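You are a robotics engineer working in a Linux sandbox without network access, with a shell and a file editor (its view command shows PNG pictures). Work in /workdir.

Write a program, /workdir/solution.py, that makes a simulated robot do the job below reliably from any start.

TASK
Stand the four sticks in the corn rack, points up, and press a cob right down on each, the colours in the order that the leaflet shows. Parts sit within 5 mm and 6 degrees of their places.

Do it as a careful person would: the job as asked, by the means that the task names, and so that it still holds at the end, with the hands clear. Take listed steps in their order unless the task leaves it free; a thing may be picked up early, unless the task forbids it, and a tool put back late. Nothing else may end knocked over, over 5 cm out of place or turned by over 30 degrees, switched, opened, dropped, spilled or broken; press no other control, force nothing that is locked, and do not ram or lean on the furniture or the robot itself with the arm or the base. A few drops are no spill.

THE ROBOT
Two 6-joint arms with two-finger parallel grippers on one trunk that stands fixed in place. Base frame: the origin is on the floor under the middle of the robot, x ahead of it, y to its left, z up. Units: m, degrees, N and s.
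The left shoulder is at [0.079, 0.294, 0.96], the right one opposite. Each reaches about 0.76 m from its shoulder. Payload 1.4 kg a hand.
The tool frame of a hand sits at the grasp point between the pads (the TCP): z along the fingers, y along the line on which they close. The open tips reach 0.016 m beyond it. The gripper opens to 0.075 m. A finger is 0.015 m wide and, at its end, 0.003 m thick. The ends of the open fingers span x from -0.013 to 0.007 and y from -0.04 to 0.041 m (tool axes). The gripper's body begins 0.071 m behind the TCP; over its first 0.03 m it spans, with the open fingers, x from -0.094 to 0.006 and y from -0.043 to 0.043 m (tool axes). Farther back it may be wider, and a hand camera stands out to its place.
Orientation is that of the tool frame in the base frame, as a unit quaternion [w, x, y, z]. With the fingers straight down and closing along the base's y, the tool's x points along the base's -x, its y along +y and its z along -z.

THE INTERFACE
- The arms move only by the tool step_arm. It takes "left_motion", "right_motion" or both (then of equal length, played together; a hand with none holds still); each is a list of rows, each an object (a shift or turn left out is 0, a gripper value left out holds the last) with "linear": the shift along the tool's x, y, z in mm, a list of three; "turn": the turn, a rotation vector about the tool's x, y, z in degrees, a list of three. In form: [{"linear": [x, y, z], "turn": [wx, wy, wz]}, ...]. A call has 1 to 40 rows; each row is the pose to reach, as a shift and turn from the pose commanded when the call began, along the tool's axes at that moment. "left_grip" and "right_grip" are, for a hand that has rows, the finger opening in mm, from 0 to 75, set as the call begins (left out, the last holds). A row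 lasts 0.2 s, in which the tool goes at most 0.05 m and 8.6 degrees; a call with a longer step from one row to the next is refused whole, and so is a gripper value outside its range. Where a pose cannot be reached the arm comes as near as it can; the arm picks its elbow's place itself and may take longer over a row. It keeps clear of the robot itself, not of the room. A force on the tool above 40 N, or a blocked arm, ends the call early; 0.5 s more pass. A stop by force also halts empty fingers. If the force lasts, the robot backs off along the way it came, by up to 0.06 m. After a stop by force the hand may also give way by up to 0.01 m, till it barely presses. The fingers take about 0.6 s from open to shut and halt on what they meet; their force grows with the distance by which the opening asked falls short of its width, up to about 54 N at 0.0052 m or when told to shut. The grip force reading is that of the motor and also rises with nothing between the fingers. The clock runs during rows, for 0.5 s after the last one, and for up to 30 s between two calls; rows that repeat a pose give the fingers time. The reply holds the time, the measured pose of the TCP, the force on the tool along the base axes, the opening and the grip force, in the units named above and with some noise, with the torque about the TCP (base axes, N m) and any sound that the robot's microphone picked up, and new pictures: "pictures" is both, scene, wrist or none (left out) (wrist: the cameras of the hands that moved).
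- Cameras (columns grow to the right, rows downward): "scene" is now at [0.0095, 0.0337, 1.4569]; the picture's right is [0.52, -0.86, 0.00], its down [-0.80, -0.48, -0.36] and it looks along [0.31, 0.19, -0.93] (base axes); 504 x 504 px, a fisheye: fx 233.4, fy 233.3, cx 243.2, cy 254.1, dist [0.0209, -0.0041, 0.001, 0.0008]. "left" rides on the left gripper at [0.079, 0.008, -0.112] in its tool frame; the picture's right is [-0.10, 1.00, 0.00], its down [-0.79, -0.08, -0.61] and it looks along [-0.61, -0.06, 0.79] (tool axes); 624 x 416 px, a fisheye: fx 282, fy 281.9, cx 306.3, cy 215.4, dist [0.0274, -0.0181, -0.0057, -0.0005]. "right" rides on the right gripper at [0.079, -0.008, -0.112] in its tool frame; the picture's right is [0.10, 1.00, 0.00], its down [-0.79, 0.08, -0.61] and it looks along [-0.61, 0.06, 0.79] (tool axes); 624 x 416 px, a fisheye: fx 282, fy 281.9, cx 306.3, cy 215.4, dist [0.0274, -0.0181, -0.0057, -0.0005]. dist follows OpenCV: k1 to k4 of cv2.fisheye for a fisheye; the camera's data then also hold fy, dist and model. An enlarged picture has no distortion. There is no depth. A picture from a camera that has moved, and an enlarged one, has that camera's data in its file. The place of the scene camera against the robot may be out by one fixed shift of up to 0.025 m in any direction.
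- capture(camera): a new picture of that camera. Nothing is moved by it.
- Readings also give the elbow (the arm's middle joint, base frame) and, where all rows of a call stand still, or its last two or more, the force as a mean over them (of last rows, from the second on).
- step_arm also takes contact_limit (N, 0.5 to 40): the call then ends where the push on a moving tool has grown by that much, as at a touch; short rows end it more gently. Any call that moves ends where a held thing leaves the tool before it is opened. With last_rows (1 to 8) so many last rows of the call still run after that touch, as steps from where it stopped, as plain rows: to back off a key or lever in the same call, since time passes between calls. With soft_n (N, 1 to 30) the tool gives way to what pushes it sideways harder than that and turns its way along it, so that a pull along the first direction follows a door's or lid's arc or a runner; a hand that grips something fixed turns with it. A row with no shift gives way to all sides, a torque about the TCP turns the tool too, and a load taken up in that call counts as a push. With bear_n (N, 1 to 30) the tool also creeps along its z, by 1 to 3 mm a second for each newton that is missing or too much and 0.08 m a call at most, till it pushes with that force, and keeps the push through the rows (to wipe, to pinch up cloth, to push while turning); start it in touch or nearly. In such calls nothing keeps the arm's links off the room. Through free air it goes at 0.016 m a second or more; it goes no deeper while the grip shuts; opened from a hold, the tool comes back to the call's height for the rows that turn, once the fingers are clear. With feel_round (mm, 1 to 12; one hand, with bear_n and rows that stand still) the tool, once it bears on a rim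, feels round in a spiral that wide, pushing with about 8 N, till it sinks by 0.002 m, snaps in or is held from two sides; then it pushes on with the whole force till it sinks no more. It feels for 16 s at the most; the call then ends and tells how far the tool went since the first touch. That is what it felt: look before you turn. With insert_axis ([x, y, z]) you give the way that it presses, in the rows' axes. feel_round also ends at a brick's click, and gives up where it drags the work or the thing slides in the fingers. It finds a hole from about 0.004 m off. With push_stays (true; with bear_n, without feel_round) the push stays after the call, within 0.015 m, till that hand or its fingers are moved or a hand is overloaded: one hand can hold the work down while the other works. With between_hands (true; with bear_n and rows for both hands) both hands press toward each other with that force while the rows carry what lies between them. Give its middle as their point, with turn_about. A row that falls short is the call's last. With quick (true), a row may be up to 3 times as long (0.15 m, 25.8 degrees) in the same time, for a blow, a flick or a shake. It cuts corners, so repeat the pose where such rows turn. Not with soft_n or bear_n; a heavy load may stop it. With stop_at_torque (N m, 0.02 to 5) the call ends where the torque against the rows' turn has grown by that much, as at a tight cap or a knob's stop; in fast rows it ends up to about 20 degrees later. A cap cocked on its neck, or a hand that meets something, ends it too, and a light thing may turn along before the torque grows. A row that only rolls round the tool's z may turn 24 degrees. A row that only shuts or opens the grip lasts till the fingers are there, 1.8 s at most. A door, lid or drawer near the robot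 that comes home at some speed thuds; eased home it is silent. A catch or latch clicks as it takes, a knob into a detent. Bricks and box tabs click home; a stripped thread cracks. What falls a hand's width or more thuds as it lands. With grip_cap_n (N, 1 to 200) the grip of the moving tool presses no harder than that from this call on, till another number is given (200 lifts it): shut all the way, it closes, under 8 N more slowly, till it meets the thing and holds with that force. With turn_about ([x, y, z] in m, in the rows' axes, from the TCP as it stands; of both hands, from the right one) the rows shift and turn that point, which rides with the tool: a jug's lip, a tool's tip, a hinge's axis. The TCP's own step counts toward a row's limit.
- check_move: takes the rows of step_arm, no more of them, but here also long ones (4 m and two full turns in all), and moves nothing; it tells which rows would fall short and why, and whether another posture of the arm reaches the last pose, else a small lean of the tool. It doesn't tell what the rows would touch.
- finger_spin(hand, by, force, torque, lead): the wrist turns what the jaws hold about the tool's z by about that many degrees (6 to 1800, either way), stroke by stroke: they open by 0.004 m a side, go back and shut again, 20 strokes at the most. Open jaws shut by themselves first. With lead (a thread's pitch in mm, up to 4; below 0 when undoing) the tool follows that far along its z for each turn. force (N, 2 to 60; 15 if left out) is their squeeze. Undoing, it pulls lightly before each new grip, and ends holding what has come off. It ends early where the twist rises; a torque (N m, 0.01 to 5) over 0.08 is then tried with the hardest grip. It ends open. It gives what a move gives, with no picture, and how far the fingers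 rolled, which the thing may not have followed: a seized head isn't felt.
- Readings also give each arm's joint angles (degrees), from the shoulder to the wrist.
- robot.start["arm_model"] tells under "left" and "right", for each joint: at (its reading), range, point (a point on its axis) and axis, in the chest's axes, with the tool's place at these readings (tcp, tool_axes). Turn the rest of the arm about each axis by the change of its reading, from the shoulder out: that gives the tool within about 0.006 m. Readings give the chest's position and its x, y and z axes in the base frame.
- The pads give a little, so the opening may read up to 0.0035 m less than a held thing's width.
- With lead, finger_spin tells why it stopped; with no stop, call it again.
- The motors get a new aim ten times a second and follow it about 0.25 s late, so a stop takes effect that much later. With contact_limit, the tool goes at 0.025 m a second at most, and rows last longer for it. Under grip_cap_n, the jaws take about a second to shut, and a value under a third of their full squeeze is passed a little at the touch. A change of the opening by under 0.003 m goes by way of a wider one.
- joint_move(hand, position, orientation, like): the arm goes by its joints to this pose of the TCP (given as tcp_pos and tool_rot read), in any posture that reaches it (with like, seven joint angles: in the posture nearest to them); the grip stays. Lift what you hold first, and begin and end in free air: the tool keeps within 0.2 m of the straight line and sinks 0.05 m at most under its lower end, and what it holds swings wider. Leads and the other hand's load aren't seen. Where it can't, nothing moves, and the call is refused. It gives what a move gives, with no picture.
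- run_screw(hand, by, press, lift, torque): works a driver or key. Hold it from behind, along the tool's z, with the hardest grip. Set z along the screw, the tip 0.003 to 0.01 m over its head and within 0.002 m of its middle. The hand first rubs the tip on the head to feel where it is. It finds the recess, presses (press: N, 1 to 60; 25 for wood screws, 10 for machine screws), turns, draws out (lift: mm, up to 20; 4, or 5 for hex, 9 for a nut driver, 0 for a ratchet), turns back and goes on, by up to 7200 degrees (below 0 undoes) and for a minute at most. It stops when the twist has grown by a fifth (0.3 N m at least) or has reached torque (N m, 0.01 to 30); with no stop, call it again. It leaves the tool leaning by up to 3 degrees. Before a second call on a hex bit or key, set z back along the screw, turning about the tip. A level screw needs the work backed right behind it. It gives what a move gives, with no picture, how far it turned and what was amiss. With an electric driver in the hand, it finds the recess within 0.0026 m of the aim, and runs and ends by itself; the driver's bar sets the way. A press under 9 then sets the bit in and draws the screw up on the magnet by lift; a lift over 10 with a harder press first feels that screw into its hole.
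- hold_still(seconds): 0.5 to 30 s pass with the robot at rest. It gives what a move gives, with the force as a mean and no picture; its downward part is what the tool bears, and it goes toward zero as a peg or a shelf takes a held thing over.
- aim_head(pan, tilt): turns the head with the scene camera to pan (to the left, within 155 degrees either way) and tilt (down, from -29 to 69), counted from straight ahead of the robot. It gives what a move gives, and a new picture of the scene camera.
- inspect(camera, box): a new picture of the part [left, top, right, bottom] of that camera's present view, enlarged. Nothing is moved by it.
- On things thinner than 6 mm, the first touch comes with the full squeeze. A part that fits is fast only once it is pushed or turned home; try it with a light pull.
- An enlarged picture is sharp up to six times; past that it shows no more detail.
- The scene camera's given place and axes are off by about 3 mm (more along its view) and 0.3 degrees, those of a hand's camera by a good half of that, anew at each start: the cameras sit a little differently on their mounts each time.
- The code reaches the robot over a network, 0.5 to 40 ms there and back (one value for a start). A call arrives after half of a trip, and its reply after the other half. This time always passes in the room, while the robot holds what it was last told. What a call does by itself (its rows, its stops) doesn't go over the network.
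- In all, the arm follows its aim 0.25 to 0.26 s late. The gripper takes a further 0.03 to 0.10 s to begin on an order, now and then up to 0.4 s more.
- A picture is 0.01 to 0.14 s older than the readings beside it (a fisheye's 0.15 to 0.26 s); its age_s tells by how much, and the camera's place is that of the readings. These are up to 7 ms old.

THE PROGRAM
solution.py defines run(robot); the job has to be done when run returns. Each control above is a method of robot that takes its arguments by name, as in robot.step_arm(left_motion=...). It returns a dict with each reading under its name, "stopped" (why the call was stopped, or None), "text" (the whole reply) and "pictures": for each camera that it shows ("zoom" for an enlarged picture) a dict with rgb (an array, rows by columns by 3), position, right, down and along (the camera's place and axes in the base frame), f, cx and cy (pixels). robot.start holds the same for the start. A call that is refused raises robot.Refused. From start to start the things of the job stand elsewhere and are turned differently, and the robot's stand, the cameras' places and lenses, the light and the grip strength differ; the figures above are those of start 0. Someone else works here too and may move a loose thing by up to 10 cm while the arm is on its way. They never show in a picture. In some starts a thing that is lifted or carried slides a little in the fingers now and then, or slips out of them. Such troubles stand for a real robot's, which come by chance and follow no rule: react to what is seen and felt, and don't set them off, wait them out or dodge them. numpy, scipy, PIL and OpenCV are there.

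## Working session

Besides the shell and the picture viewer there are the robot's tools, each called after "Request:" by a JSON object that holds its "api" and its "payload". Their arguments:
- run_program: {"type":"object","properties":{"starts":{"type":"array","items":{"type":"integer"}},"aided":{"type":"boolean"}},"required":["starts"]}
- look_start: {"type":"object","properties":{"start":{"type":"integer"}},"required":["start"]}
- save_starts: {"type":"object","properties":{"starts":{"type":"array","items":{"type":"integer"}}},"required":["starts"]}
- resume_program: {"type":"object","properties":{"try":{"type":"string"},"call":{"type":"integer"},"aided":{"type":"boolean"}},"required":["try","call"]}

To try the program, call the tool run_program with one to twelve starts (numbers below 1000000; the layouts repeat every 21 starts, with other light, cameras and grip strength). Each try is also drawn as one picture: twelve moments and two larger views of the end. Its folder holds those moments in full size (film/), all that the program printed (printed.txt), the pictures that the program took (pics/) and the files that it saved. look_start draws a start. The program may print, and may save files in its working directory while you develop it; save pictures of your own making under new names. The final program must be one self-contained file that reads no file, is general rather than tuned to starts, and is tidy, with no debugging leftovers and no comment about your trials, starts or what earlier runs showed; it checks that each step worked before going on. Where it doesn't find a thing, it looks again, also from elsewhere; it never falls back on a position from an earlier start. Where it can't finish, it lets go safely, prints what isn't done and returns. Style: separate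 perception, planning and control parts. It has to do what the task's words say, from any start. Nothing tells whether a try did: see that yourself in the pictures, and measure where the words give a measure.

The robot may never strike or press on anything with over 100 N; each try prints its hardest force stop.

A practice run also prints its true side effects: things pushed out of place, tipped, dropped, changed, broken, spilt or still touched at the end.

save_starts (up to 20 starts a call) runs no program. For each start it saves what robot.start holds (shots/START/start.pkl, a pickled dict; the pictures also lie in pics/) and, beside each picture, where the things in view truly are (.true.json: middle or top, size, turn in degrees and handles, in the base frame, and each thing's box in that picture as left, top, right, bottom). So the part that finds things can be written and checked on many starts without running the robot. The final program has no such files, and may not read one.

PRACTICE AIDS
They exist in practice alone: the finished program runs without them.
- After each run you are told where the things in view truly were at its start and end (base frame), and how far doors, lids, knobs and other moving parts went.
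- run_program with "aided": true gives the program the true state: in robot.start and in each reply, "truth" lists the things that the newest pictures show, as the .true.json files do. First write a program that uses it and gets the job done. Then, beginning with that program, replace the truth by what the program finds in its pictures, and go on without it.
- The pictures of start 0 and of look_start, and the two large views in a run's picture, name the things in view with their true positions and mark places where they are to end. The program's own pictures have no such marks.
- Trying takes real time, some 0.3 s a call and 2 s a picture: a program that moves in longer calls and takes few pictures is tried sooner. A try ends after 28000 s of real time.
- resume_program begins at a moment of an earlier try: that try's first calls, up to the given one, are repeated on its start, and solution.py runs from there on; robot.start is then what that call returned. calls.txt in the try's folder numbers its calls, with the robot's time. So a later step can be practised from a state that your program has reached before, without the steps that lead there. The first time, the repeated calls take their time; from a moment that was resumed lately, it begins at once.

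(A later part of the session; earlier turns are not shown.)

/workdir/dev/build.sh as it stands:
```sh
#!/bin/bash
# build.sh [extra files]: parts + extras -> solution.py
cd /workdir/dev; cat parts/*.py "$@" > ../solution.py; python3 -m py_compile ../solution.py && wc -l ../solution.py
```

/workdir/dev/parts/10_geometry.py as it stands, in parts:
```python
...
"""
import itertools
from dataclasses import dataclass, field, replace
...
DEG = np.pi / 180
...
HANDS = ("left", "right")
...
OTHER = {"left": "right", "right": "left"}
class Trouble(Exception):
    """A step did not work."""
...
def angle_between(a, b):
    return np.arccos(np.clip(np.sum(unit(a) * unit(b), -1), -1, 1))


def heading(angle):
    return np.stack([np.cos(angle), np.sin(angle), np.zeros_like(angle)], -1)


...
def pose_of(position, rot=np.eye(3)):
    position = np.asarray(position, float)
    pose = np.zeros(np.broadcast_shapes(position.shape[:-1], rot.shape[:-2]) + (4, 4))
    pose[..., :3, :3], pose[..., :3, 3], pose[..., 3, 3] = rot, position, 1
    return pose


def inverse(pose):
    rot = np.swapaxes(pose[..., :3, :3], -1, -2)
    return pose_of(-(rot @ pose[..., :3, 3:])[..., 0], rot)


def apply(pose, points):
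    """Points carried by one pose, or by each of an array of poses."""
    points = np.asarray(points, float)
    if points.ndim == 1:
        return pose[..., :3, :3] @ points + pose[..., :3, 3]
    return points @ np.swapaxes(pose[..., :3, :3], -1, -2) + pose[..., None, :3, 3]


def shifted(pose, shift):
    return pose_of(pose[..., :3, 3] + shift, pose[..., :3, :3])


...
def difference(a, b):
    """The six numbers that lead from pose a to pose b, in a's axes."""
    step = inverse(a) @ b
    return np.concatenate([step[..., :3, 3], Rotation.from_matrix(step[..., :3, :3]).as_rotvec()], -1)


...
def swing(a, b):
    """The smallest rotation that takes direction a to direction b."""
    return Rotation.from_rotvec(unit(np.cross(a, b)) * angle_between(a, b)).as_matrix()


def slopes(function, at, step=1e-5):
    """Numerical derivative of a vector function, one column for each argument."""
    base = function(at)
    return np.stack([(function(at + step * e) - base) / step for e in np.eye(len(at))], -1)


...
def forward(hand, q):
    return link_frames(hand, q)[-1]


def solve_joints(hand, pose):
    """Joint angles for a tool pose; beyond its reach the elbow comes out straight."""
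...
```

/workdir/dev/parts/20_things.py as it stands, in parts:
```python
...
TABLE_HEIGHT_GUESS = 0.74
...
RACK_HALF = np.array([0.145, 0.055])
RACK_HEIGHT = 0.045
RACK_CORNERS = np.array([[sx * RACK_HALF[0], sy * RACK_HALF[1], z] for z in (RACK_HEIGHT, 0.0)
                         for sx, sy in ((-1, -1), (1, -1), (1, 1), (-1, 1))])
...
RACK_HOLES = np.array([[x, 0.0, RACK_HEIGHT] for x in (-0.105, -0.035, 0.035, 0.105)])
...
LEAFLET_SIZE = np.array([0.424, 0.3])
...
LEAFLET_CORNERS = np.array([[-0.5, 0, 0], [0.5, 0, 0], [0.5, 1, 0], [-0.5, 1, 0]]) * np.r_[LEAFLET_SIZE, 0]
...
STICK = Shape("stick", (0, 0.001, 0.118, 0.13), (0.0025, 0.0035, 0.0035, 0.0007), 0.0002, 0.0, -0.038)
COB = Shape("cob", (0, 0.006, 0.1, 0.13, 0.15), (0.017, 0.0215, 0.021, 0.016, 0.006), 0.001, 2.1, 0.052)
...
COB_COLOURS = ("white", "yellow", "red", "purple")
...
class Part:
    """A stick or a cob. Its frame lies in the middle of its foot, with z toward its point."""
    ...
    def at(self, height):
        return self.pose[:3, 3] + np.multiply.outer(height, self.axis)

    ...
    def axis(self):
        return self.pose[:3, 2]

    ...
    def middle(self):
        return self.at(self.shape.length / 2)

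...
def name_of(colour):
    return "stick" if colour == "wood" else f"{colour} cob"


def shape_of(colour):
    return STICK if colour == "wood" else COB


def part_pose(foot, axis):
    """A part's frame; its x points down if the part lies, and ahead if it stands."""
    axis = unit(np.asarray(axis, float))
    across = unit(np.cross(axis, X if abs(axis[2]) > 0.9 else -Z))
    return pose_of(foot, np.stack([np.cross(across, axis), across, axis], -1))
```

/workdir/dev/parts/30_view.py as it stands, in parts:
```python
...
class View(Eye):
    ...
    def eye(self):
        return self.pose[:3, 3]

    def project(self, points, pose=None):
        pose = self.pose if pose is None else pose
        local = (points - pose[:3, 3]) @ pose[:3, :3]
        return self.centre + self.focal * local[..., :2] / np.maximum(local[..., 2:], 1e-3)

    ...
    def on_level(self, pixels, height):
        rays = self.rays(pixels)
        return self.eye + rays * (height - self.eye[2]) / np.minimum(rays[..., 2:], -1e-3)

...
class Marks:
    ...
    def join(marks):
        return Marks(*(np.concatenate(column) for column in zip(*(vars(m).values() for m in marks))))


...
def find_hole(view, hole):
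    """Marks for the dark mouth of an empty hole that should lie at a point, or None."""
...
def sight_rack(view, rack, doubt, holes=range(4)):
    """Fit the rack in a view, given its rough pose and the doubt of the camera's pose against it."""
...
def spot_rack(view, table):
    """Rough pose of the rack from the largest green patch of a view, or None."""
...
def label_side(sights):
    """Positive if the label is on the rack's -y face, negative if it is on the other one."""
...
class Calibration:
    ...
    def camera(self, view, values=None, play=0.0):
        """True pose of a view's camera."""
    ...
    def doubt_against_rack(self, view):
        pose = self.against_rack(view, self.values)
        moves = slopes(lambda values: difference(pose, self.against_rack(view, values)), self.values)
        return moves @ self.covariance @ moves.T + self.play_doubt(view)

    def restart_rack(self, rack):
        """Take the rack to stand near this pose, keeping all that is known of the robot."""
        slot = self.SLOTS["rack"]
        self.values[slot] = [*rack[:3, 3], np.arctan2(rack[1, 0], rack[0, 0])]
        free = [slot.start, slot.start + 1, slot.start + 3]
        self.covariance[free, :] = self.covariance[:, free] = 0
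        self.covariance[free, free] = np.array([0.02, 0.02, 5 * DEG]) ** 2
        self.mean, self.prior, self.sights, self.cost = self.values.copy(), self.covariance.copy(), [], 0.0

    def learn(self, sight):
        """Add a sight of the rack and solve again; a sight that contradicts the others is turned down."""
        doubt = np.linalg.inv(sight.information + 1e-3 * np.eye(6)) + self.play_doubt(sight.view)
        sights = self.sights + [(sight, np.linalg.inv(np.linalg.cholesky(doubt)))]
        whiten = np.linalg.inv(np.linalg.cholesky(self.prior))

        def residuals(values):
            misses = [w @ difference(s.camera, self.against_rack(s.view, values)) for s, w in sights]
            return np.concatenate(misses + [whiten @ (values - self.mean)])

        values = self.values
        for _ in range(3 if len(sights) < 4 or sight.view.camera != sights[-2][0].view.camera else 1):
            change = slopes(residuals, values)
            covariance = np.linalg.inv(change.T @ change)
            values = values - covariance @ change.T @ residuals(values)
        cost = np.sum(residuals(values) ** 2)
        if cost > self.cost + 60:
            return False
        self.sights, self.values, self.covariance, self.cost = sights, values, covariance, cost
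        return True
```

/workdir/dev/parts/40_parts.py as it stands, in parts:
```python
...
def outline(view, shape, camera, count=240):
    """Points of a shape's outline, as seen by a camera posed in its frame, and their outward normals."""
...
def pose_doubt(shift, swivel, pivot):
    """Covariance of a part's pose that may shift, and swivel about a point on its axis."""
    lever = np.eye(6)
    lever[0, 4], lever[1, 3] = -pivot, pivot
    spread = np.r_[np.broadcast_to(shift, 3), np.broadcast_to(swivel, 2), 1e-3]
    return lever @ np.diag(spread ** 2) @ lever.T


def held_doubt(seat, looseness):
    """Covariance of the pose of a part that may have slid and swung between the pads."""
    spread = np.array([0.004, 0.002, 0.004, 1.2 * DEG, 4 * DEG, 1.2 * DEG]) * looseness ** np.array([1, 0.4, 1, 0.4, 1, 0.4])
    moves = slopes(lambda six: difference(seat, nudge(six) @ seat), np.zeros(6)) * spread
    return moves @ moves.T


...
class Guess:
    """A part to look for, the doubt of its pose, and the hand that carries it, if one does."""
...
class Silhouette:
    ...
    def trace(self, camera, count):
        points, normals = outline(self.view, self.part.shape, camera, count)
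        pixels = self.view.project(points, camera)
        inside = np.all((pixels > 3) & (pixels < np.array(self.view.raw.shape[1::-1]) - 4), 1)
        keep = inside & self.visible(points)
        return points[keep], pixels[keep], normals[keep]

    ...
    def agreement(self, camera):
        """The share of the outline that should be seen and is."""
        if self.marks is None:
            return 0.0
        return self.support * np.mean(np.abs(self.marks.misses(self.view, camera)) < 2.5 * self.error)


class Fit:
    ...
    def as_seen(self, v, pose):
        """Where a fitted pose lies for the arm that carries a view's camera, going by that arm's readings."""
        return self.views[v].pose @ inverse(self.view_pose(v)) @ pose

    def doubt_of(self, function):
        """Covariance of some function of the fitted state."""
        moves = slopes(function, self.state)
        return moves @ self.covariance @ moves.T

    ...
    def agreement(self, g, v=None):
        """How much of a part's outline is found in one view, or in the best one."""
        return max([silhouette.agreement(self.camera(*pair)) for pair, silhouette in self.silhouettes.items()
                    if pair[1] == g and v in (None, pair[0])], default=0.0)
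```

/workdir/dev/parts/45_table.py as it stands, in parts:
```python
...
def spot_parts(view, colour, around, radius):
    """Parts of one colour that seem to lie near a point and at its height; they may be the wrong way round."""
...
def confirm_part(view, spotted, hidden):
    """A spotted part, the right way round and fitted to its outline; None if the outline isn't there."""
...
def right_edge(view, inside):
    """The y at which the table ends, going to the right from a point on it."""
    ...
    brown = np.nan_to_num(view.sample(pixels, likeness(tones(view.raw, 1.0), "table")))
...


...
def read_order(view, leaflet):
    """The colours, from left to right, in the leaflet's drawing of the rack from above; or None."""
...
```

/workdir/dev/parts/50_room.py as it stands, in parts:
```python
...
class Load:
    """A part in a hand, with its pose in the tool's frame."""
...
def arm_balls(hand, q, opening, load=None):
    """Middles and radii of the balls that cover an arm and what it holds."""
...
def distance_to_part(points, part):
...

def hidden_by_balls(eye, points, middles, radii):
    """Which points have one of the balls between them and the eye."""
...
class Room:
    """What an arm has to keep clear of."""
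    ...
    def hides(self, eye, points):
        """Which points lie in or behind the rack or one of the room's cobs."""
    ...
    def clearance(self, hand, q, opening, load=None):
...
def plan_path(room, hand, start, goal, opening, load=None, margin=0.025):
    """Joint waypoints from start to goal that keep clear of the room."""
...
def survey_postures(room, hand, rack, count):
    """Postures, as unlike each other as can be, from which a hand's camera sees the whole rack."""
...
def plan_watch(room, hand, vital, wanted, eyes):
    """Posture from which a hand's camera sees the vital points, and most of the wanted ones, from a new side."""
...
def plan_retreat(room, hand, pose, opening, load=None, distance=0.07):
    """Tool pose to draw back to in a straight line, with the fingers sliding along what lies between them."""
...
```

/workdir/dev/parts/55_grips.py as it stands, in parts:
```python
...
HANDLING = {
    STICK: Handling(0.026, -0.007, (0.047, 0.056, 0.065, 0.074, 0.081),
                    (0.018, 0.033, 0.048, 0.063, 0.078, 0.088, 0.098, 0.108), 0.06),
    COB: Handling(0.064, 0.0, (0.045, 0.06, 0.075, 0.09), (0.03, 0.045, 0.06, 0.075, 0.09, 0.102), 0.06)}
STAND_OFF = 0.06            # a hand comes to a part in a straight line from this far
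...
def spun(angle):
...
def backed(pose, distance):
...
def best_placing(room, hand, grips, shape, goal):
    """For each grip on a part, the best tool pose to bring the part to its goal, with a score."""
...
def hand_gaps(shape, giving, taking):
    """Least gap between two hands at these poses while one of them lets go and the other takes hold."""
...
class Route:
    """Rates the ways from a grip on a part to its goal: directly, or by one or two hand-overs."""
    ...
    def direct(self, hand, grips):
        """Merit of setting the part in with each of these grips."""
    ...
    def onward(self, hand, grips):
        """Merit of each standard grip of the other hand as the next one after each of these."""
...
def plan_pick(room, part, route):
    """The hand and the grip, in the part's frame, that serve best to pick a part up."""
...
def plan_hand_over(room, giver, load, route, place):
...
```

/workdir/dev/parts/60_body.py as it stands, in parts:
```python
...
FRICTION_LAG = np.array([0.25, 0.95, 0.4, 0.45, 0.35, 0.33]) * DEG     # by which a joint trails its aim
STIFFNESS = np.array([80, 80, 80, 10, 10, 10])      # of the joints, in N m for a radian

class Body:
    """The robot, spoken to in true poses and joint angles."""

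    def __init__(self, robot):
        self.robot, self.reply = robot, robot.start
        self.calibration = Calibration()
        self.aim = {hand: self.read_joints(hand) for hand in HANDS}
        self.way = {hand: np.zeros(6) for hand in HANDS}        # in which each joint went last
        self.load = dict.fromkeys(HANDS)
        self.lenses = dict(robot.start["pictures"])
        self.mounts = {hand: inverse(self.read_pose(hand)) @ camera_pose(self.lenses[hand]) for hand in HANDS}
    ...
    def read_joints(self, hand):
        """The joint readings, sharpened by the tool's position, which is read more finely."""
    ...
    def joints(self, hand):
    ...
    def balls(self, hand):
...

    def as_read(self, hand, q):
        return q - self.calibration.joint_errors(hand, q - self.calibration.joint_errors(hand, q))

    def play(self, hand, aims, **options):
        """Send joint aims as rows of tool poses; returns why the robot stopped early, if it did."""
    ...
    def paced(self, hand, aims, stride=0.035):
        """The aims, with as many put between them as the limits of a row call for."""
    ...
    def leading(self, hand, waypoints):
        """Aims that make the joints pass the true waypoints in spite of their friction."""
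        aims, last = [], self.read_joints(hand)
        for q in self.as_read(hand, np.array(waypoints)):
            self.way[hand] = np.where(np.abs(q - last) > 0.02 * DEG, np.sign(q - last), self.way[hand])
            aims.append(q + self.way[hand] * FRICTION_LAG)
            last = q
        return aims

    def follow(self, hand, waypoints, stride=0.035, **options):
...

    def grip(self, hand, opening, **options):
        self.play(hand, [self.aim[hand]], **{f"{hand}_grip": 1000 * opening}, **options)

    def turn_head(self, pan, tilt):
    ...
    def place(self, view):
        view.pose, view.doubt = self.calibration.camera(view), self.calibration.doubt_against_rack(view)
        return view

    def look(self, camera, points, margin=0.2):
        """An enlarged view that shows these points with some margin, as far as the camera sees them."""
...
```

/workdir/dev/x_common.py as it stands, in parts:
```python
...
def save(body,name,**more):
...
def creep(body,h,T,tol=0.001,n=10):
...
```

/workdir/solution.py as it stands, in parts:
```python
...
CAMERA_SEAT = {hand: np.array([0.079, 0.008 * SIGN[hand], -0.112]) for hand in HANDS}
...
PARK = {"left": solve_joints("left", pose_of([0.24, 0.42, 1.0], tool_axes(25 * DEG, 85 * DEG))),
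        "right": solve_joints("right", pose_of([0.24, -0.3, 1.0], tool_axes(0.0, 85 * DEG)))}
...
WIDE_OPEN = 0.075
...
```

```bash
cd /workdir/dev; python3 - <<'E'
def sub(p,a,b,n=1):
    s=open(p).read(); assert a in s,(p,a); open(p,'w').write(s.replace(a,b) if n==0 else s.replace(a,b,n))
p='parts/60_body.py'
sub(p,'''

class Body:''','''VIEW_DOUBT = np.diag(np.r_[np.full(3, 0.003), np.full(3, 0.3 * DEG)] ** 2)     # beyond what calibration knows of


def straining(hand, q, force, point):
    """By how much the joints' aims must lead them for the arm to push with a point of the tool's frame."""
    return force @ slopes(lambda q: apply(forward(hand, q), point), q) / STIFFNESS


class Body:''')
sub(p,'''    def as_read(self''','''    def holds(self, hand):
        load = self.load[hand]
        return load is not None and self.opening(hand) > load.part.shape.radius

    def held(self, hand):
        """The part in a hand, with its pose brought up to date."""
        load = self.load[hand]
        load.part.pose = self.pose(hand) @ load.seat
        return load.part

    def carrying(self, hand, q):
        """The lead of the aims that bears a hand's load."""
        load = self.load[hand]
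        if load is None:
            return np.zeros(6)
        return straining(hand, q, load.part.shape.weight * Z, apply(load.seat, 0.45 * load.part.shape.length * Z))

    def as_read(self''')
sub(p,"aims.append(q + self.way[hand] * FRICTION_LAG)","aims.append(q + self.way[hand] * FRICTION_LAG + self.carrying(hand, q))")
sub(p,'''    def grip(self, hand, opening, **options):
        self.play(hand, [self.aim[hand]], **{f"{hand}_grip": 1000 * opening}, **options)
''','''    def creep(self, hand, pose, tolerance, rounds=8):
        """Work the tool to a pose in small steps, against the friction; returns the shift that is still missing."""
        for _ in range(rounds):
            miss = difference(self.pose(hand), pose)
            if np.linalg.norm(miss[:3]) < tolerance and np.linalg.norm(miss[3:]) < 0.8 * DEG:
                break
            here = self.joints(hand)
            if self.play(hand, self.paced(hand, [self.aim[hand] + 0.8 * (solve_joints(hand, pose) - here)])):
                break
        return pose[:3, 3] - self.pose(hand)[:3, 3]

    def push(self, hand, force, point):
        """Push with a point of the tool's frame for a moment, and ease off again."""
        q = self.read_joints(hand)
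        aims = np.linspace(self.aim[hand], q + straining(hand, q, force, point), 5)[1:]
        self.play(hand, self.paced(hand, aims) + [aims[-1]] * 2)
        self.relax(hand)

    def relax(self, hand):
        self.play(hand, self.paced(hand, [self.read_joints(hand)], stride=0.02))
        self.way[hand] = np.zeros(6)

    def set_load(self, hand, load):
        """Note what a hand holds now, and let its aim make up for the change of weight."""
        q = self.read_joints(hand)
        before = self.carrying(hand, q)
        self.load[hand] = load
        change = self.carrying(hand, q) - before
        if change.any():
            self.play(hand, self.paced(hand, [self.aim[hand] + change]))

    def grip(self, hand, opening):
        if abs(self.opening(hand) - opening) > 0.002:
            self.play(hand, [self.aim[hand]], **{f"{hand}_grip": 1000 * opening})
''')
sub(p,'''        view.pose, view.doubt = self.calibration.camera(view), self.calibration.doubt_against_rack(view)
''','''        view.pose = self.calibration.camera(view)
        view.doubt = self.calibration.doubt_against_rack(view) + VIEW_DOUBT
''')
E
cat > parts/70_scout.py <<'E'
# ======================================================================================
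# Control: looking round and moving about
# ======================================================================================

TABLE_AREA = np.array([[0.35, 0.45, TABLE_HEIGHT_GUESS], [0.9, -0.4, TABLE_HEIGHT_GUESS]])
SEARCH_SPOTS = [(x, y) for x in (0.42, 0.7) for y in (0.3, 0.0, -0.3)]
SEARCH_RADIUS = 0.215
LYING_HEIGHT = {STICK: 0.015, COB: 0.024}       # of the axis over the table, roughly
HEAD_TURNS = np.array([[0, 48], [15, 42], [-15, 54]]) * DEG
SURVEY_LOOKS = 7


def square(middle, radius):
    return middle + radius * heading(np.arange(4) * np.pi / 2)


class Site:
    """What is known of the table, and the robot's ways of finding it out and of getting about."""

    def __init__(self, body):
        self.body, self.calibration = body, body.calibration
        self.sides = (-0.42, 0.6)
        self.leaflet, self.order = None, None
        self.lying = []
        self.placed = {}        # by shape and number of the hole

    @property
    def rack(self):
        return self.calibration.rack()

    def hole(self, number):
        return apply(self.rack, RACK_HOLES[number])

    def room(self, hand=None, without=(), headroom=0.0):
        """The room as it is for one arm, or with no arm in it."""
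        boxes = [(self.rack @ pose_of(RACK_HEIGHT / 2 * Z), np.r_[RACK_HALF, RACK_HEIGHT / 2])]
        if self.leaflet is not None:
            boxes.append((self.leaflet @ pose_of([0, LEAFLET_SIZE[1] / 2, -0.1]), np.r_[LEAFLET_SIZE / 2, 0.1] + 0.008))
        parts = [part for part in self.lying + list(self.placed.values()) if part not in without]
        return Room(self.rack[2, 3] + headroom, self.sides, boxes, parts, hand and self.body.balls(OTHER[hand]))

    def hidden(self, view, part, points):
        """Which points of a part the arms or other things hide from a view."""
        hidden = self.room(without=[other for other in self.room().parts
                                    if np.linalg.norm(other.middle - part.middle) < 0.03]).hides(view.eye, points)
        for hand in HANDS:
            hidden |= hidden_by_balls(view.eye, points, *arm_balls(hand, self.body.joints(hand), self.body.opening(hand)))
        return hidden

    # ---- moving about

    def check_move(self, hand, stopped):
        if self.body.load[hand] and not self.body.holds(hand):
            part, self.body.load[hand] = self.body.load[hand].part, None
            raise Trouble(f"the {part} has left the {hand} hand")
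        if stopped:
            raise Trouble(f"the {hand} arm was stopped ({stopped})")

    def go(self, hand, q, headroom=0.0):
        body = self.body
        if np.abs(body.joints(hand) - q).max() > 1.5 * DEG:
            path = plan_path(self.room(hand, headroom=headroom), hand, body.joints(hand), q, body.opening(hand), body.load[hand])
            self.check_move(hand, body.follow(hand, path))

    def glide(self, hand, pose, stride=0.02):
        self.check_move(hand, self.body.glide(hand, pose, stride))

    def draw_back(self, hand):
        body = self.body
        self.glide(hand, plan_retreat(self.room(hand), hand, body.pose(hand), body.opening(hand), body.load[hand]))

    def park(self, *hands, headroom=0.0):
        """Take arms out of the way, the one nearer to its place first."""
        for hand in sorted(hands, key=lambda hand: np.abs(self.body.joints(hand) - PARK[hand]).sum()):
            self.go(hand, PARK[hand], headroom)

    # ---- the first survey

    def survey(self):
        """Find the rack, the leaflet and the parts, and calibrate the robot on the rack."""
        self.park(*HANDS, headroom=0.1)
        for pan, tilt in HEAD_TURNS:
            self.body.turn_head(pan, tilt)
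            overview = self.body.look("scene", TABLE_AREA, margin=0.0)
            if self.find_rack(overview) and self.find_leaflet(overview):
                break
        else:
            raise Trouble("the rack or the leaflet is not in sight")
        for hand in HANDS:
            self.calibrate(hand)
        if label_side([sight for sight, _ in self.calibration.sights]) < 0:
            self.calibration.turn_rack_round()
        self.find_leaflet(self.body.place(overview))
        self.search_table(("wood",) + COB_COLOURS)

    def find_rack(self, overview):
        rough = spot_rack(overview, self.rack[2, 3])
        if rough is None:
            return False
        if self.calibration.sights and rough[:3, 0] @ self.rack[:3, 0] < 0:
            rough = rough @ spun(np.pi)
        trial = copy.deepcopy(self.calibration)
        trial.restart_rack(rough)
        view = self.body.look("scene", apply(rough, RACK_CORNERS))
        sight = sight_rack(view, rough, trial.doubt_against_rack(view), self.empty_holes())
        if sight is None or not trial.learn(sight):
            return False
        self.calibration = self.body.calibration = trial
        return True

    def empty_holes(self):
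        return [number for number in range(len(RACK_HOLES)) if (STICK, number) not in self.placed]

    def find_leaflet(self, overview):
        leaflet = find_leaflet(overview, self.rack)
        if leaflet is None:
            return False
        self.leaflet, self.sides = leaflet, (right_edge(overview, self.rack[:3, 3]) + 0.02, self.sides[1])
        if self.order is None:
            last_picture = apply(leaflet, np.array([[0.25, 0, 0], [0.5, 0.45, 0]]) * np.r_[LEAFLET_SIZE, 0])
            self.order = (read_order(self.body.look("scene", last_picture), leaflet)
                          or read_order(self.body.look("scene", apply(leaflet, LEAFLET_CORNERS), margin=0.05), leaflet))
        return self.order is not None

    def calibrate(self, hand):
        learned = 0
        for q in survey_postures(self.room(hand, headroom=0.03), hand, self.rack, SURVEY_LOOKS):
            self.go(hand, q, headroom=0.05)
            view = self.body.look(hand, apply(self.rack, RACK_CORNERS), margin=0.3)
            sight = sight_rack(view, self.rack, view.doubt)
            learned += sight is not None and self.calibration.learn(sight)
        self.park(hand, headroom=0.05)
        if learned < 3:
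            raise Trouble(f"the {hand} camera cannot make out the rack")

    # ---- lying parts

    def parts_in(self, view, colour, around, radius):
        """The lying parts of a colour that a view shows near a point."""
        height = self.rack[2, 3] + LYING_HEIGHT[shape_of(colour)]
        standing = list(self.placed.values())
        parts = []
        for spotted in spot_parts(view, colour, np.r_[around[:2], height], radius):
            line = np.linspace(view.eye, spotted.middle, 300)
            if any(distance_to_part(line, part).min() < 0.004 for part in standing):
                continue
            on_top = view.on_level(view.project(spotted.middle), self.hole(0)[2] + spotted.shape.radius)
            if np.all(np.abs(apply(inverse(self.rack), on_top)[:2]) < RACK_HALF):
                spotted.pose = shifted(spotted.pose, on_top - spotted.middle)
            parts.append(confirm_part(view, spotted, self.hidden))
        return [part for part in parts if part]

    def search_near(self, around, colours):
        """Bring up to date which parts of these colours lie near a point."""
        around = np.r_[around[:2], self.rack[2, 3] + 0.02]
        view = self.body.look("scene", square(around, SEARCH_RADIUS + 0.04), margin=0.0)
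        for colour in colours:
            found = self.parts_in(view, colour, around, SEARCH_RADIUS)
            self.lying = found + [part for part in self.lying if part.colour != colour or (
                np.linalg.norm(part.middle - around) > SEARCH_RADIUS - 0.03
                and all(np.linalg.norm(part.middle - new.middle) > 0.02 for new in found))]

    def search_table(self, colours):
        self.lying = [part for part in self.lying if part.colour not in colours]
        for spot in SEARCH_SPOTS:
            self.search_near(spot, colours)

    def unplaced_colours(self):
        done = [part.colour for part in self.placed.values()]
        return ["wood"] * bool(self.empty_holes()) + [colour for colour in COB_COLOURS if colour not in done]

    def find(self, colour):
        """The lying parts of a colour, freshly seen, from left to right."""
        def known():
            return sorted((part for part in self.lying if part.colour == colour), key=lambda part: -part.middle[1])

        self.park(*HANDS)
        if known():
            self.search_near(known()[0].middle, self.unplaced_colours())
        for pan, tilt in HEAD_TURNS:
            if known():
                break
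            self.body.turn_head(pan, tilt)
            self.search_table(self.unplaced_colours())
        if not known():
            raise Trouble(f"no {name_of(colour)} is in sight")
        return known()


E
cat > parts/80_job.py <<'E'
# ======================================================================================
# Control: the job
# ======================================================================================

ATTEMPTS = 6
SEATING_FORCE = 9.0


@dataclass
class Aim:
    """What the cameras tell of the way into a hole or on to a stick, by the working arm's readings."""
    mouth: np.ndarray           # the point at which the held part's foot has to enter
    home: np.ndarray            # where its foot has to end
    up: np.ndarray
    doubt: float                # of the foot's place beside the mouth
    fit: Fit


def poised(tool, seat, foot, axis):
    """The tool pose, near this one, that holds a part with its foot at a point and along an axis."""
    part = tool @ seat
    return pose_of(foot, swing(part[:3, 2], axis) @ part[:3, :3]) @ inverse(seat)


class Job:
    """Takes the parts, one after the other, from where they lie to their places."""

    def __init__(self, robot):
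        self.body = Body(robot)
        self.site = Site(self.body)
        self.taken_from = None

    def do(self):
        self.site.survey()
        for number in range(len(RACK_HOLES)):
            self.supply("wood", number)
        for number, colour in enumerate(self.site.order):
            if (STICK, number) in self.site.placed:
                self.supply(colour, number)

    def holder(self):
        return next((hand for hand in HANDS if self.body.load[hand]), None)

    def supply(self, colour, number):
        """Put a part of this colour in its place at a hole, trying again if a step fails."""
        site, shape = self.site, shape_of(colour)
        for _ in range(ATTEMPTS):
            try:
                goal = part_pose(site.hole(number) + shape.seat * Z, Z)
                stick = [site.placed[STICK, number]] if shape is COB else []
                if self.holder() is None:
                    self.fetch(colour, goal, stick)
                route = Route(site.room(without=stick), shape, goal)
                for _ in range(3):
                    hand = self.holder()
                    grip = inverse(self.body.load[hand].seat)[None]
                    if route.direct(hand, grip)[0] + 0.2 > route.onward(hand, grip).max():
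                        break
                    self.pass_over(hand, route)
                self.set_in(self.holder(), number, goal, stick)
                return
            except Trouble as trouble:
                print(f"{name_of(colour)} for hole {number + 1}: {trouble}")
                self.get_clear()
        self.lay_down()

    def get_clear(self):
        """After a failed step, take the hands out of any tight spot."""
        for hand in HANDS:
            try:
                self.site.check_move(hand, None)
                if self.site.room(hand).clearance(hand, self.body.joints(hand), self.body.opening(hand), self.body.load[hand]) < 0.015:
                    self.site.draw_back(hand)
            except Trouble as trouble:
                print(trouble)

    def lay_down(self):
        pass

    # ---- picking up

    def fetch(self, colour, goal, stick):
        site = self.site
        parts = site.find(colour)
        for part in parts:
            route = Route(site.room(without=stick + [part]), part.shape, goal)
            try:
                hand, grip = plan_pick(site.room(without=[part]), part, route)
            except Trouble:
                if part is parts[-1]:
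                    raise
            else:
                return self.pick(hand, part, grip)

    def close_on(self, hand, part):
        """Shut the fingers; if they don't find the part between them, open them again."""
        self.body.grip(hand, 0.0)
        if not 1.1 * part.shape.radius < self.body.opening(hand) < 2 * part.shape.radius + 0.004:
            self.body.grip(hand, HANDLING[part.shape].opening)
            raise Trouble(f"the {hand} hand missed the {part}")

    def pick(self, hand, part, grip):
        body, site, handling = self.body, self.site, HANDLING[part.shape]
        body.grip(hand, WIDE_OPEN)
        site.go(hand, solve_joints(hand, backed(part.pose @ grip, STAND_OFF)))
        view = body.look(hand, part.ends, margin=0.3)
        seen = [other for other in site.parts_in(view, part.colour, part.middle, 0.022) if other.axis @ part.axis > 0.97]
        if not seen:
            raise Trouble(f"the {part} is not where it was")
        part.pose = seen[0].pose
        tool = part.pose @ grip
        body.grip(hand, handling.opening)
        site.glide(hand, backed(tool, 0.03))
        body.creep(hand, backed(tool, 0.03), 0.002, rounds=4)
        site.glide(hand, backed(tool, 0.004))
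        if np.linalg.norm(body.creep(hand, tool, 0.0015, rounds=4)) > 0.008:
            raise Trouble(f"something keeps the {hand} hand from the {part}")
        self.close_on(hand, part)
        site.lying.remove(part)
        self.taken_from = part.pose.copy()
        body.set_load(hand, Load(part, inverse(body.pose(hand)) @ part.pose))
        site.draw_back(hand)
        self.look_at_load(hand, [hand])

    # ---- held parts

    def fit_load(self, hand, views, others=(), anchors=None):
        """Fit a hand's load, and other parts, to views of which the first is that hand's; its seat is renewed."""
        load = self.body.load[hand]
        for looseness in (1.0, 3.0):
            guess = Guess(replace(self.body.held(hand)), held_doubt(load.seat, looseness), hand)
            fit = Fit(views, list(others) + [guess], self.site.hidden, anchors)
            if fit.agreement(len(others), 0) > 0.6:
                load.seat = inverse(self.body.pose(hand)) @ fit.as_seen(0, fit.part_pose(len(others)))
                return fit
        self.site.check_move(hand, None)
        raise Trouble(f"the {load.part} in the {hand} hand cannot be made out")

    def look_at_load(self, hand, cameras):
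        ends = self.body.held(hand).ends
        return self.fit_load(hand, [self.body.look(camera, ends, margin=0.25) for camera in cameras])

    def pass_over(self, giver, route):
        body, site, taker = self.body, self.site, OTHER[giver]
        load = body.load[giver]
        part, opening = load.part, HANDLING[load.part.shape].opening
        place = np.array([np.clip(self.taken_from[0, 3] + 0.04, 0.42, 0.52), 0.0, site.rack[2, 3] + 0.17])
        q, grip = plan_hand_over(site.room(), giver, load, route, place)
        site.park(taker)
        site.go(giver, q)
        body.grip(taker, WIDE_OPEN)
        site.go(taker, solve_joints(taker, backed(body.held(giver).pose @ grip, STAND_OFF)))
        fit = self.look_at_load(giver, [giver, taker])
        if fit.agreement(0, 1) < 0.6:
            raise Trouble(f"the {taker} hand does not see the {part}")
        if hand_gaps(part.shape, inverse(load.seat), grip) < 0.003:
            raise Trouble(f"the {part} has slid too far to be passed as planned")
        pose, giving = fit.as_seen(1, fit.part_pose(0)), body.pose(giver)
        body.grip(taker, opening)
        site.glide(taker, backed(pose @ grip, 0.035))
        body.creep(taker, backed(pose @ grip, 0.035), 0.002, rounds=4)
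        site.glide(taker, backed(pose @ grip, 0.002))
        miss = body.creep(taker, pose @ grip, 0.0015, rounds=5)
        if np.linalg.norm(miss) > 0.006 or np.linalg.norm(difference(giving, body.pose(giver))[:3]) > 0.006:
            raise Trouble(f"the hands are in each other's way at the {part}")
        site.check_move(giver, None)
        self.close_on(taker, part)
        body.set_load(giver, None)
        body.set_load(taker, Load(part, inverse(body.pose(taker)) @ pose))
        body.grip(giver, opening)
        site.draw_back(giver)
        site.check_move(taker, None)
        self.look_at_load(taker, [taker])

    # ---- setting in

    def take_aim(self, hand, number, stick, cameras):
        """Measure the held part against its hole, or against its stick."""
        body, site = self.body, self.site
        part, hole = body.held(hand), site.hole(number)
        sought = np.r_[part.ends, [hole + 0.02 * Z * (1 if stick else -1)]]
        views = [body.look(camera, sought, margin=0.12) for camera in cameras]
        if stick:
            standing = Part(STICK, part_pose(hole + STICK.seat * Z, Z))
            fit = self.fit_load(hand, views, [Guess(standing, pose_doubt(0.001, 2 * DEG, -STICK.seat / 2))])
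        else:
            marks = {v: find_hole(view, hole) for v, view in enumerate(views)}
            fit = self.fit_load(hand, views, anchors={v: found for v, found in marks.items() if found})

        def mouth(state=None):
            return apply(fit.part_pose(0, state), STICK.length * Z) if stick else hole

        home = apply(fit.part_pose(0), -STICK.seat / 2 * Z) - STICK.seat / 2 * Z if stick else hole
        doubt = fit.doubt_of(lambda state: (fit.part_pose(len(stick), state)[:3, 3] - mouth(state))[:2])
        frame = fit.as_seen(0, np.eye(4))
        return Aim(apply(frame, mouth()), apply(frame, home + part.shape.seat * Z), frame[:3, 2],
                   np.sqrt(np.trace(doubt)), fit)

    def post_watch(self, hand, number, stick, eyes):
        """Send the other hand to where it sees the hole, or the stick's point, from another side than these eyes."""
        helper, site = OTHER[hand], self.site
        mouth = site.hole(number) + (STICK.length + STICK.seat if stick else 0.0) * Z
        part, seat = self.body.held(hand), self.body.load[hand].seat
        stages = [arm_balls(hand, solve_joints(hand, poised(self.body.pose(hand), seat, mouth + height * Z, Z)), WIDE_OPEN)
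                  for height in (0.03, 0.0, -0.04)]
        room = replace(site.room(without=stick), other_arm=tuple(map(np.concatenate, zip(*stages))))
        wanted = mouth + np.outer(np.linspace(-0.08 if stick else 0, part.shape.length, 14), Z)
        self.body.grip(helper, WIDE_OPEN)
        site.go(helper, plan_watch(room, helper, mouth + np.outer([0.002, 0.012], Z), wanted, eyes))

    def line_up(self, hand, number, stick):
        """Bring the held part's foot just over its hole, or over its stick's point."""
        body, load = self.body, self.body.load[hand]
        tolerance = 0.0012 if stick else 0.0007
        cameras = [hand, OTHER[hand]]
        eyes = [apply(body.pose(hand), CAMERA_SEAT[hand])]
        self.post_watch(hand, number, stick, eyes)
        doubts = 0
        for _ in range(8):
            aim = self.take_aim(hand, number, stick, cameras)
            part = body.held(hand)
            offset = part.at(0) - aim.mouth
            height, aside = offset @ aim.up, np.linalg.norm(np.cross(offset, aim.up))
            sure = aim.doubt < tolerance
            if sure and aside < 2 * tolerance and height < 0.009 and angle_between(part.axis, aim.up) < 2 * DEG:
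                return aim
            if not sure and height < 0.018:
                doubts += 1
                if doubts == 1:
                    cameras.append("scene")
                else:
                    eyes.append(apply(body.pose(OTHER[hand]), CAMERA_SEAT[OTHER[hand]]))
                    self.post_watch(hand, number, stick, eyes)
            over = poised(body.pose(hand), load.seat, aim.mouth + (0.006 if aim.doubt < 0.002 else 0.012) * aim.up, aim.up)
            if np.linalg.norm(difference(body.pose(hand), over)[:3]) > 0.008:
                self.site.glide(hand, shifted(over, 0.003 * aim.up), stride=0.01)
            body.creep(hand, over, tolerance)
        raise Trouble(f"the {load.part} cannot be lined up")

    def enter(self, hand, aim):
        """Feed the part's foot in at the mouth; if it lands beside it, lift it again."""
        body, seat = self.body, self.body.load[hand].seat
        for height in (0.003, 0.0, -0.003, -0.006, -0.01):
            tool = poised(body.pose(hand), seat, aim.mouth + height * aim.up, aim.up)
            miss = body.creep(hand, tool, 0.0007 if height > 0 else 0.0012, rounds=8 if height > 0 else 4)
            if miss[2] < -0.0045:
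                self.site.glide(hand, shifted(tool, (0.008 - height) * aim.up), stride=0.01)
                return False
        return True

    def set_in(self, hand, number, goal, stick):
        body, site, load = self.body, self.site, self.body.load[hand]
        part = load.part
        tools, scores = best_placing(site.room(without=stick), hand, inverse(load.seat)[None], part.shape, goal)
        if scores[0] <= 0:
            raise Trouble(f"the {hand} hand cannot bring the {part} to its place")
        site.park(OTHER[hand])
        site.go(hand, solve_joints(hand, shifted(tools[0], HANDLING[part.shape].travel * Z)))
        for _ in range(3):
            aim = self.line_up(hand, number, stick)
            if self.enter(hand, aim):
                break
        else:
            raise Trouble(f"the {part} does not go in")
        home = poised(body.pose(hand), load.seat, aim.home, aim.up)
        site.glide(hand, shifted(home, 0.004 * aim.up), stride=0.008)
        body.creep(hand, shifted(home, 0.002 * aim.up), 0.0015, rounds=3)
        body.push(hand, -SEATING_FORCE * Z, load.seat[:3, 3])
        short = (body.held(hand).at(0) - aim.home) @ aim.up
        if short > 0.005:
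            site.glide(hand, shifted(home, 0.052 * aim.up), stride=0.008)
            raise Trouble(f"the {part} does not go right down")
        body.creep(hand, shifted(home, short * aim.up), 0.001, rounds=5)
        body.load[hand] = None
        body.relax(hand)
        body.grip(hand, HANDLING[part.shape].opening)
        part.pose = goal
        site.placed[part.shape, number] = part
        site.draw_back(hand)


def run(robot):
    job = Job(robot)
    job.do()
    job.site.park(*HANDS)
E
python3 - <<'E'
def sub(p,a,b,n=1):
    s=open(p).read(); assert a in s,(p,a); open(p,'w').write(s.replace(a,b) if n==0 else s.replace(a,b,n))
sub('/workdir/dev/parts/10_geometry.py','import itertools','import copy\nimport itertools')
sub('/workdir/dev/parts/30_view.py','''    def learn(self, sight):''','''    def turn_rack_round(self):
        """Count the holes from the other end."""
        self.values[self.SLOTS["rack"].stop - 1] += np.pi
        self.restart_rack(self.rack(), spread=0.0)

    def learn(self, sight):''')
sub('/workdir/dev/parts/30_view.py','''    def restart_rack(self, rack):
        """Take the rack to stand near this pose, keeping all that is known of the robot."""
        slot = self.SLOTS["rack"]
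        self.values[slot] = [*rack[:3, 3], np.arctan2(rack[1, 0], rack[0, 0])]
        free = [slot.start, slot.start + 1, slot.start + 3]
        self.covariance[free, :] = self.covariance[:, free] = 0
        self.covariance[free, free] = np.array([0.02, 0.02, 5 * DEG]) ** 2
        self.mean, self.prior, self.sights, self.cost = self.values.copy(), self.covariance.copy(), [], 0.0
''','''    def settle(self):
        """Keep what the sights have taught, and drop the sights themselves."""
        self.mean, self.prior, self.sights, self.cost = self.values.copy(), self.covariance.copy(), [], 0.0

    def restart_rack(self, rack):
        """Take the rack to stand near this pose, keeping all that is known of the robot."""
        slot = self.SLOTS["rack"]
        self.values[slot] = [*rack[:3, 3], np.arctan2(rack[1, 0], rack[0, 0])]
        free = [slot.start, slot.start + 1, slot.start + 3]
        self.covariance[free, :] = self.covariance[:, free] = 0
        self.covariance[free, free] = np.array([0.02, 0.02, 5 * DEG]) ** 2
        self.settle()
''')
sub('/workdir/dev/parts/30_view.py','self.restart_rack(self.rack(), spread=0.0)','self.settle()')
p='/workdir/dev/parts/70_scout.py'
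sub(p,'''        if self.calibration.sights and rough[:3, 0] @ self.rack[:3, 0] < 0:''','''        if rough[:3, 0] @ self.rack[:3, 0] < 0:''')
E
cat > dbg.py <<'E'


# ---------------------------------------------------------------- development only
import pickle, time, traceback
from PIL import Image
np.set_printoptions(precision=1,suppress=True,linewidth=220)
LOG=open('log.txt','w'); NFIT=[0]; CALLS=[0]; T0=time.time(); JOB=[None]
def log(*a): print('%d %.0fs'%(CALLS[0],JOB[0].body.reply['time_s'] if JOB[0] else 0),*a,file=LOG,flush=True)
_print=print
def print(*a,**k):
    if 'file' not in k: log('PRINT',*a)
    _print(*a,**k)
class Spy:
    def __init__(s,r): s.r=r; s.start=r.start; s.Refused=r.Refused; s.truth=[]
    def __getattr__(s,n):
        def f(**k):
            o=getattr(s.r,n)(**k); CALLS[0]+=1
            if n=='inspect': s.truth=o.get('truth',[])
            if o.get('stopped'): log('  STOPPED:',o['stopped'])
            if 'sound' in o['text'].lower() or 'heard' in o['text'].lower(): log('  SOUND:',[l for l in o['text'].split('\n') if 'sound' in l.lower() or 'heard' in l.lower()])
            return o
        return f
def draw_pts(im,px,col,r=1):
    for p in px:
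        if np.all(np.abs(p)<3000): cv2.circle(im,tuple(int(round(a*8)) for a in p),int(r*8),col,1,cv2.LINE_AA,3)
def show_fit(fit,v):
    view=fit.views[v]; im=view.raw.astype(np.uint8).copy(); label=view.camera
    for g,G in enumerate(fit.guesses):
        c0=inverse(G.part.pose)@view.pose; draw_pts(im,view.project(outline(view,G.part.shape,c0,60)[0],c0),(0,128,255),0.7)
        c=fit.camera(v,g); draw_pts(im,view.project(outline(view,G.part.shape,c,120)[0],c),(255,0,255),0.7)
        S=fit.silhouettes.get((v,g))
        if S: draw_pts(im,S.marks.pixels,(0,255,0),0.5)
        label+=' %.2f'%fit.agreement(g,v)
    if v in fit.anchors: draw_pts(im,fit.anchors[v].pixels[:1],(255,255,0),3)
    cv2.putText(im,label,(5,25),0,0.8,(0,255,255),2); return cv2.resize(im,(520,520*im.shape[0]//im.shape[1]))[:520]
_Fit=Fit.__init__
def _fit(self,views,guesses,hidden,anchors=None):
    _Fit(self,views,guesses,hidden,anchors)
    if all(v.camera=='scene' for v in views) and abs(guesses[0].part.axis[2])<0.5: return
    NFIT[0]+=1; ims=[show_fit(self,v) for v in range(len(views))]; h=min(i.shape[0] for i in ims)
    Image.fromarray(np.concatenate([i[:h] for i in ims],1)).save('fit%03d.jpg'%NFIT[0],quality=85)
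    log('    fit%03d'%NFIT[0],[v.camera[0]+'*'*(k in self.anchors) for k,v in enumerate(views)],*['%s agree %s moved %s'%(G.part,' '.join('%.2f'%self.agreement(g,v) for v in range(len(views))),self.roots[g]@self.state[6*g:6*g+6]*([1000]*3+[57]*3)) for g,G in enumerate(guesses)],
        'views',*[(self.roots[len(guesses)+v]@self.state[6*(len(guesses)+v):][:6])*([1000]*3+[57]*3) for v in range(len(views)) if len(views)>1])
    if KEEP: pickle.dump((views,guesses,anchors,{h:(JOB[0].body.joints(h),JOB[0].body.opening(h)) for h in HANDS},JOB[0].site.room()),open('fit%03d.pkl'%NFIT[0],'wb'))
Fit.__init__=_fit
def short(a):
    if isinstance(a,(str,int,Part)): return str(a)
    return '.'
def traced(cls,name,after=None):
    f=getattr(cls,name)
    def g(self,*a,**k):
        if not after: log(name,*map(short,a))
        r=f(self,*a,**k)
        if after: log('  '+name,*map(short,a),'->',after(self,r,*a))
        return r
    setattr(cls,name,g)
def near_truth(job,part):
    T=[t for t in job.body.robot.truth if part.shape.name in t['name'] and 'corn' in t['name']]
    if not T: return ''
    t=min(T,key=lambda t:np.linalg.norm(t['centre']-part.middle)); return 'truth %s tilt %s'%(t['centre'],t['tilt'])
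for n in ('supply','pick','pass_over','set_in','get_clear','lay_down'): traced(Job,n)
traced(Job,'close_on',lambda s,r,h,p:'%.4f'%s.body.opening(h))
def _aim(s,r,h,*a):
    p=s.body.held(h); return 'offset %s tilt %.1f doubt %.2f grip %s %s'%((p.at(0)-r.mouth)*1000,angle_between(p.axis,r.up)/DEG,r.doubt*1000,inverse(s.body.load[h].seat)[:3,3]*1000,near_truth(s,p))
traced(Job,'take_aim',_aim); traced(Job,'enter',lambda s,r,*a:r)
traced(Body,'creep',lambda s,r,*a:'%s F %s'%(r*1000,np.array(s.reply[a[0]+'_force'])))
traced(Body,'push',lambda s,r,h,*a:s.pose(h)[:3,3]*1000)
traced(Site,'survey',lambda s,r:'rack %s yaw %.1f order %s sides %s sights %d cost %.0f\n   %s'%(s.rack[:3,3]*1000,s.calibration.values[45]/DEG,s.order,s.sides,len(s.calibration.sights),s.calibration.cost,[(str(p),(p.middle*1000).astype(int).tolist(),int(np.arctan2(p.axis[1],p.axis[0])/DEG)) for p in s.lying]))
traced(Site,'find',lambda s,r,c:[(p.middle*1000).astype(int).tolist() for p in r])
_supply=Job.supply
def supply(self,colour,number):
    robot=self.body.robot; self.body.robot=None; sights=self.site.calibration.sights; self.site.calibration.sights=[]
    pickle.dump((self,CALLS[0]),open('state_%s%d.pkl'%(colour,number),'wb')); self.body.robot=robot; self.site.calibration.sights=sights
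    _supply(self,colour,number)
Job.supply=supply
import copyreg
def _shape(n): return STICK if n=='stick' else COB
copyreg.pickle(Shape,lambda s:(_shape,(s.name,)))
KEEP=False; RESUME=None
_init=Job.__init__
def init(self,robot):
    if RESUME:
        job,CALLS[0]=pickle.load(open(RESUME,'rb')); self.__dict__.update(job.__dict__); self.body.robot=robot; self.body.reply={**self.body.reply,**{k:v for k,v in robot.start.items() if k.startswith(('left','right','time'))}}
        self.site.survey=lambda:None
    else: _init(self,robot)
    JOB[0]=self
Job.__init__=init
_run=run
def run(robot):
    try: _run(Spy(robot))
    except Exception: log(traceback.format_exc()); raise
    log('end, real %.0fs'%(time.time()-T0))
E
./build.sh dbg.py
```

```text
2154 ../solution.py
```

Request:
{"api": "run_program", "payload": {"starts": [7], "aided": true}}

```text
start 7: the program crashed; ended at 109 s after 56 calls; force stops 0; side effects: none; picture: runs/016_start7/film.png
truly, at the start (base frame, m): corn rack middle [0.582, 0.124, 0.762], turned -84.0 degrees; corn stick middle [0.408, -0.084, 0.759], turned -72.0 degrees; corn stick middle [0.419, -0.116, 0.759], turned -72.0 degrees; corn stick middle [0.429, -0.149, 0.759], turned -72.0 degrees; corn stick middle [0.439, -0.181, 0.759], turned -72.0 degrees; yellow corn cob middle [0.396, 0.182, 0.765], turned -89.0 degrees; purple corn cob middle [0.394, 0.336, 0.765], turned -89.0 degrees; white corn cob middle [0.397, 0.105, 0.765], turned -89.0 degrees; red corn cob middle [0.395, 0.259, 0.765], turned -89.0 degrees; cob tray middle [0.395, 0.221, 0.747], turned -89.0 degrees; stick rest middle [0.421, -0.133, 0.748], turned -72.0 degrees
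truly, at the end (base frame, m): corn rack middle [0.582, 0.124, 0.762], turned -84.0 degrees; corn stick middle [0.408, -0.084, 0.759], turned -72.0 degrees; corn stick middle [0.419, -0.116, 0.759], turned -72.0 degrees; corn stick middle [0.429, -0.149, 0.759], turned -72.0 degrees; corn stick middle [0.439, -0.181, 0.759], turned -72.0 degrees; yellow corn cob middle [0.396, 0.182, 0.765], turned -89.0 degrees; purple corn cob middle [0.394, 0.336, 0.765], turned -89.0 degrees; white corn cob middle [0.397, 0.105, 0.765], turned -89.0 degrees; red corn cob middle [0.395, 0.259, 0.765], turned -89.0 degrees; stick rest middle [0.421, -0.133, 0.748], turned -72.0 degrees; cob tray middle [0.395, 0.221, 0.747], turned -89.0 degrees
Traceback (most recent call last):
  File "solution.py", line 2152, in run
    try: _run(Spy(robot))
         ~~~~^^^^^^^^^^^^
  File "solution.py", line 2061, in run
    job.do()
    ~~~~~~^^
  File "solution.py", line 1813, in do
    self.supply("wood", number)
    ~~~~~~~~~~~^^^^^^^^^^^^^^^^
  File "solution.py", line 2135, in supply
    pickle.dump((self,CALLS[0]),open('state_%s%d.pkl'%(colour,number),'wb')); self.body.robot=robot; self.site.calibration.sights=sights
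    ~~~~~~~~~~~^^^^^^^^^^^^^^^^^^^^^^^^^^^^^^^^^^^^^^^^^^^^^^^^^^^^^^^^^^^^^
_pickle.PicklingError: Can't pickle <class '<run_path>.Job'>: import of module '<run_path>' failed
```

```bash
cd /workdir/dev; wc -l parts/*; cat ../runs/016_start7/log.txt | head -3; python3 - <<'E'
p='dbg.py'; s=open(p).read()
s=s.replace("import copyreg\n","import copyreg, sys, types\n_m=sys.modules['sol']=types.ModuleType('sol')\n").replace("KEEP=False;","for _c in [c for c in globals().values() if isinstance(c,type) and c.__module__==__name__]+[_shape]: _c.__module__='sol'; setattr(_m,_c.__name__,_c)\nKEEP=True;")
open(p,'w').write(s)
E
./build.sh dbg.py
```

```text
  189 parts/10_geometry.py
   95 parts/20_things.py
  351 parts/30_view.py
  243 parts/40_parts.py
  121 parts/45_table.py
  247 parts/50_room.py
  166 parts/55_grips.py
  176 parts/60_body.py
  189 parts/70_scout.py
  285 parts/80_job.py
 2062 total
56 92s   survey -> rack [572.2 126.9 739.6] yaw -84.2 order ['yellow', 'purple', 'white', 'red'] sides (np.float64(-0.35000000000000003), 0.6) sights 15 cost 54
   [('stick', [421, -146, 755], 17), ('stick', [411, -113, 755], 17), ('stick', [431, -179, 755], 17), ('yellow cob', [389, 185, 762], 0), ('white cob', [386, 106, 768], 0), ('stick', [401, -81, 754], 17), ('purple cob', [387, 340, 762], 0), ('red cob', [387, 262, 764], 0)]
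56 92s Traceback (most recent call last):
2156 ../solution.py
```

Request:
{"api": "run_program", "payload": {"starts": [7], "aided": true}}

```text
start 7: the program ran to its end; ended at 2342 s after 1937 calls; force stops 1, the hardest at 40 N; side effects: corn stick1 is still touched; picture: runs/017_start7/film.png
truly, at the start (base frame, m): corn rack middle [0.582, 0.124, 0.762], turned -84.0 degrees; corn stick middle [0.408, -0.084, 0.759], turned -72.0 degrees; corn stick middle [0.419, -0.116, 0.759], turned -72.0 degrees; corn stick middle [0.429, -0.149, 0.759], turned -72.0 degrees; corn stick middle [0.439, -0.181, 0.759], turned -72.0 degrees; yellow corn cob middle [0.396, 0.182, 0.765], turned -89.0 degrees; purple corn cob middle [0.394, 0.336, 0.765], turned -89.0 degrees; white corn cob middle [0.397, 0.105, 0.765], turned -89.0 degrees; red corn cob middle [0.395, 0.259, 0.765], turned -89.0 degrees; cob tray middle [0.395, 0.221, 0.747], turned -89.0 degrees; stick rest middle [0.421, -0.133, 0.748], turned -72.0 degrees
truly, at the end (base frame, m): corn rack middle [0.644, 0.135, 0.762], turned -85.0 degrees; corn stick middle [0.635, 0.24, 0.812], turned -3.0 degrees; corn stick middle [0.235, -0.294, 0.925], turned -65.0 degrees; corn stick middle [0.397, -0.206, 0.759], turned -55.0 degrees; corn stick middle [0.402, -0.225, 0.754], turned -60.0 degrees; yellow corn cob middle [0.395, 0.183, 0.765], turned -89.0 degrees; purple corn cob middle [0.391, 0.338, 0.765], turned -98.0 degrees; white corn cob middle [0.396, 0.106, 0.765], turned -89.0 degrees; red corn cob middle [0.377, 0.288, 0.766], turned -104.0 degrees; stick rest middle [0.386, -0.165, 0.748], turned -82.0 degrees; cob tray middle [0.394, 0.221, 0.747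], turned -89.0 degrees
stick for hole 2: the stick cannot be lined up
stick for hole 2: the stick cannot be lined up
stick for hole 2: the stick cannot be lined up
stick for hole 2: the stick cannot be lined up
stick for hole 2: the stick cannot be lined up
stick for hole 2: the stick cannot be lined up
stick for hole 3: the stick cannot be lined up
stick for hole 3: the stick cannot be lined up
stick for hole 3: the stick cannot be lined up
stick for hole 3: the stick cannot be lined up
stick for hole 3: the stick cannot be lined up
stick for hole 3: the stick cannot be lined up
stick for hole 4: the stick cannot be lined up
stick for hole 4: the left arm was stopped (stopped in row 5 (left hand): the force on the tool passed its limit at 40 N (the readings are from after the stop); the commanded pose is now the measured one)
stick for hole 4: the stick in the right hand cannot be made out
stick for hole 4: the stick cannot be lined up
stick for hole 4: the stick cannot be lined up
stick for hole 4: the left hand does not see the stick
yellow cob for hole 1: no free path for the right arm
yellow cob for hole 1: no free path for the right arm
yellow cob for hole 1: no free path for the right arm
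yellow cob for hole 1: no free path for the right arm
yellow cob for hole 1: no free path for the right arm
yellow cob for hole 1: no free path for the right arm
```

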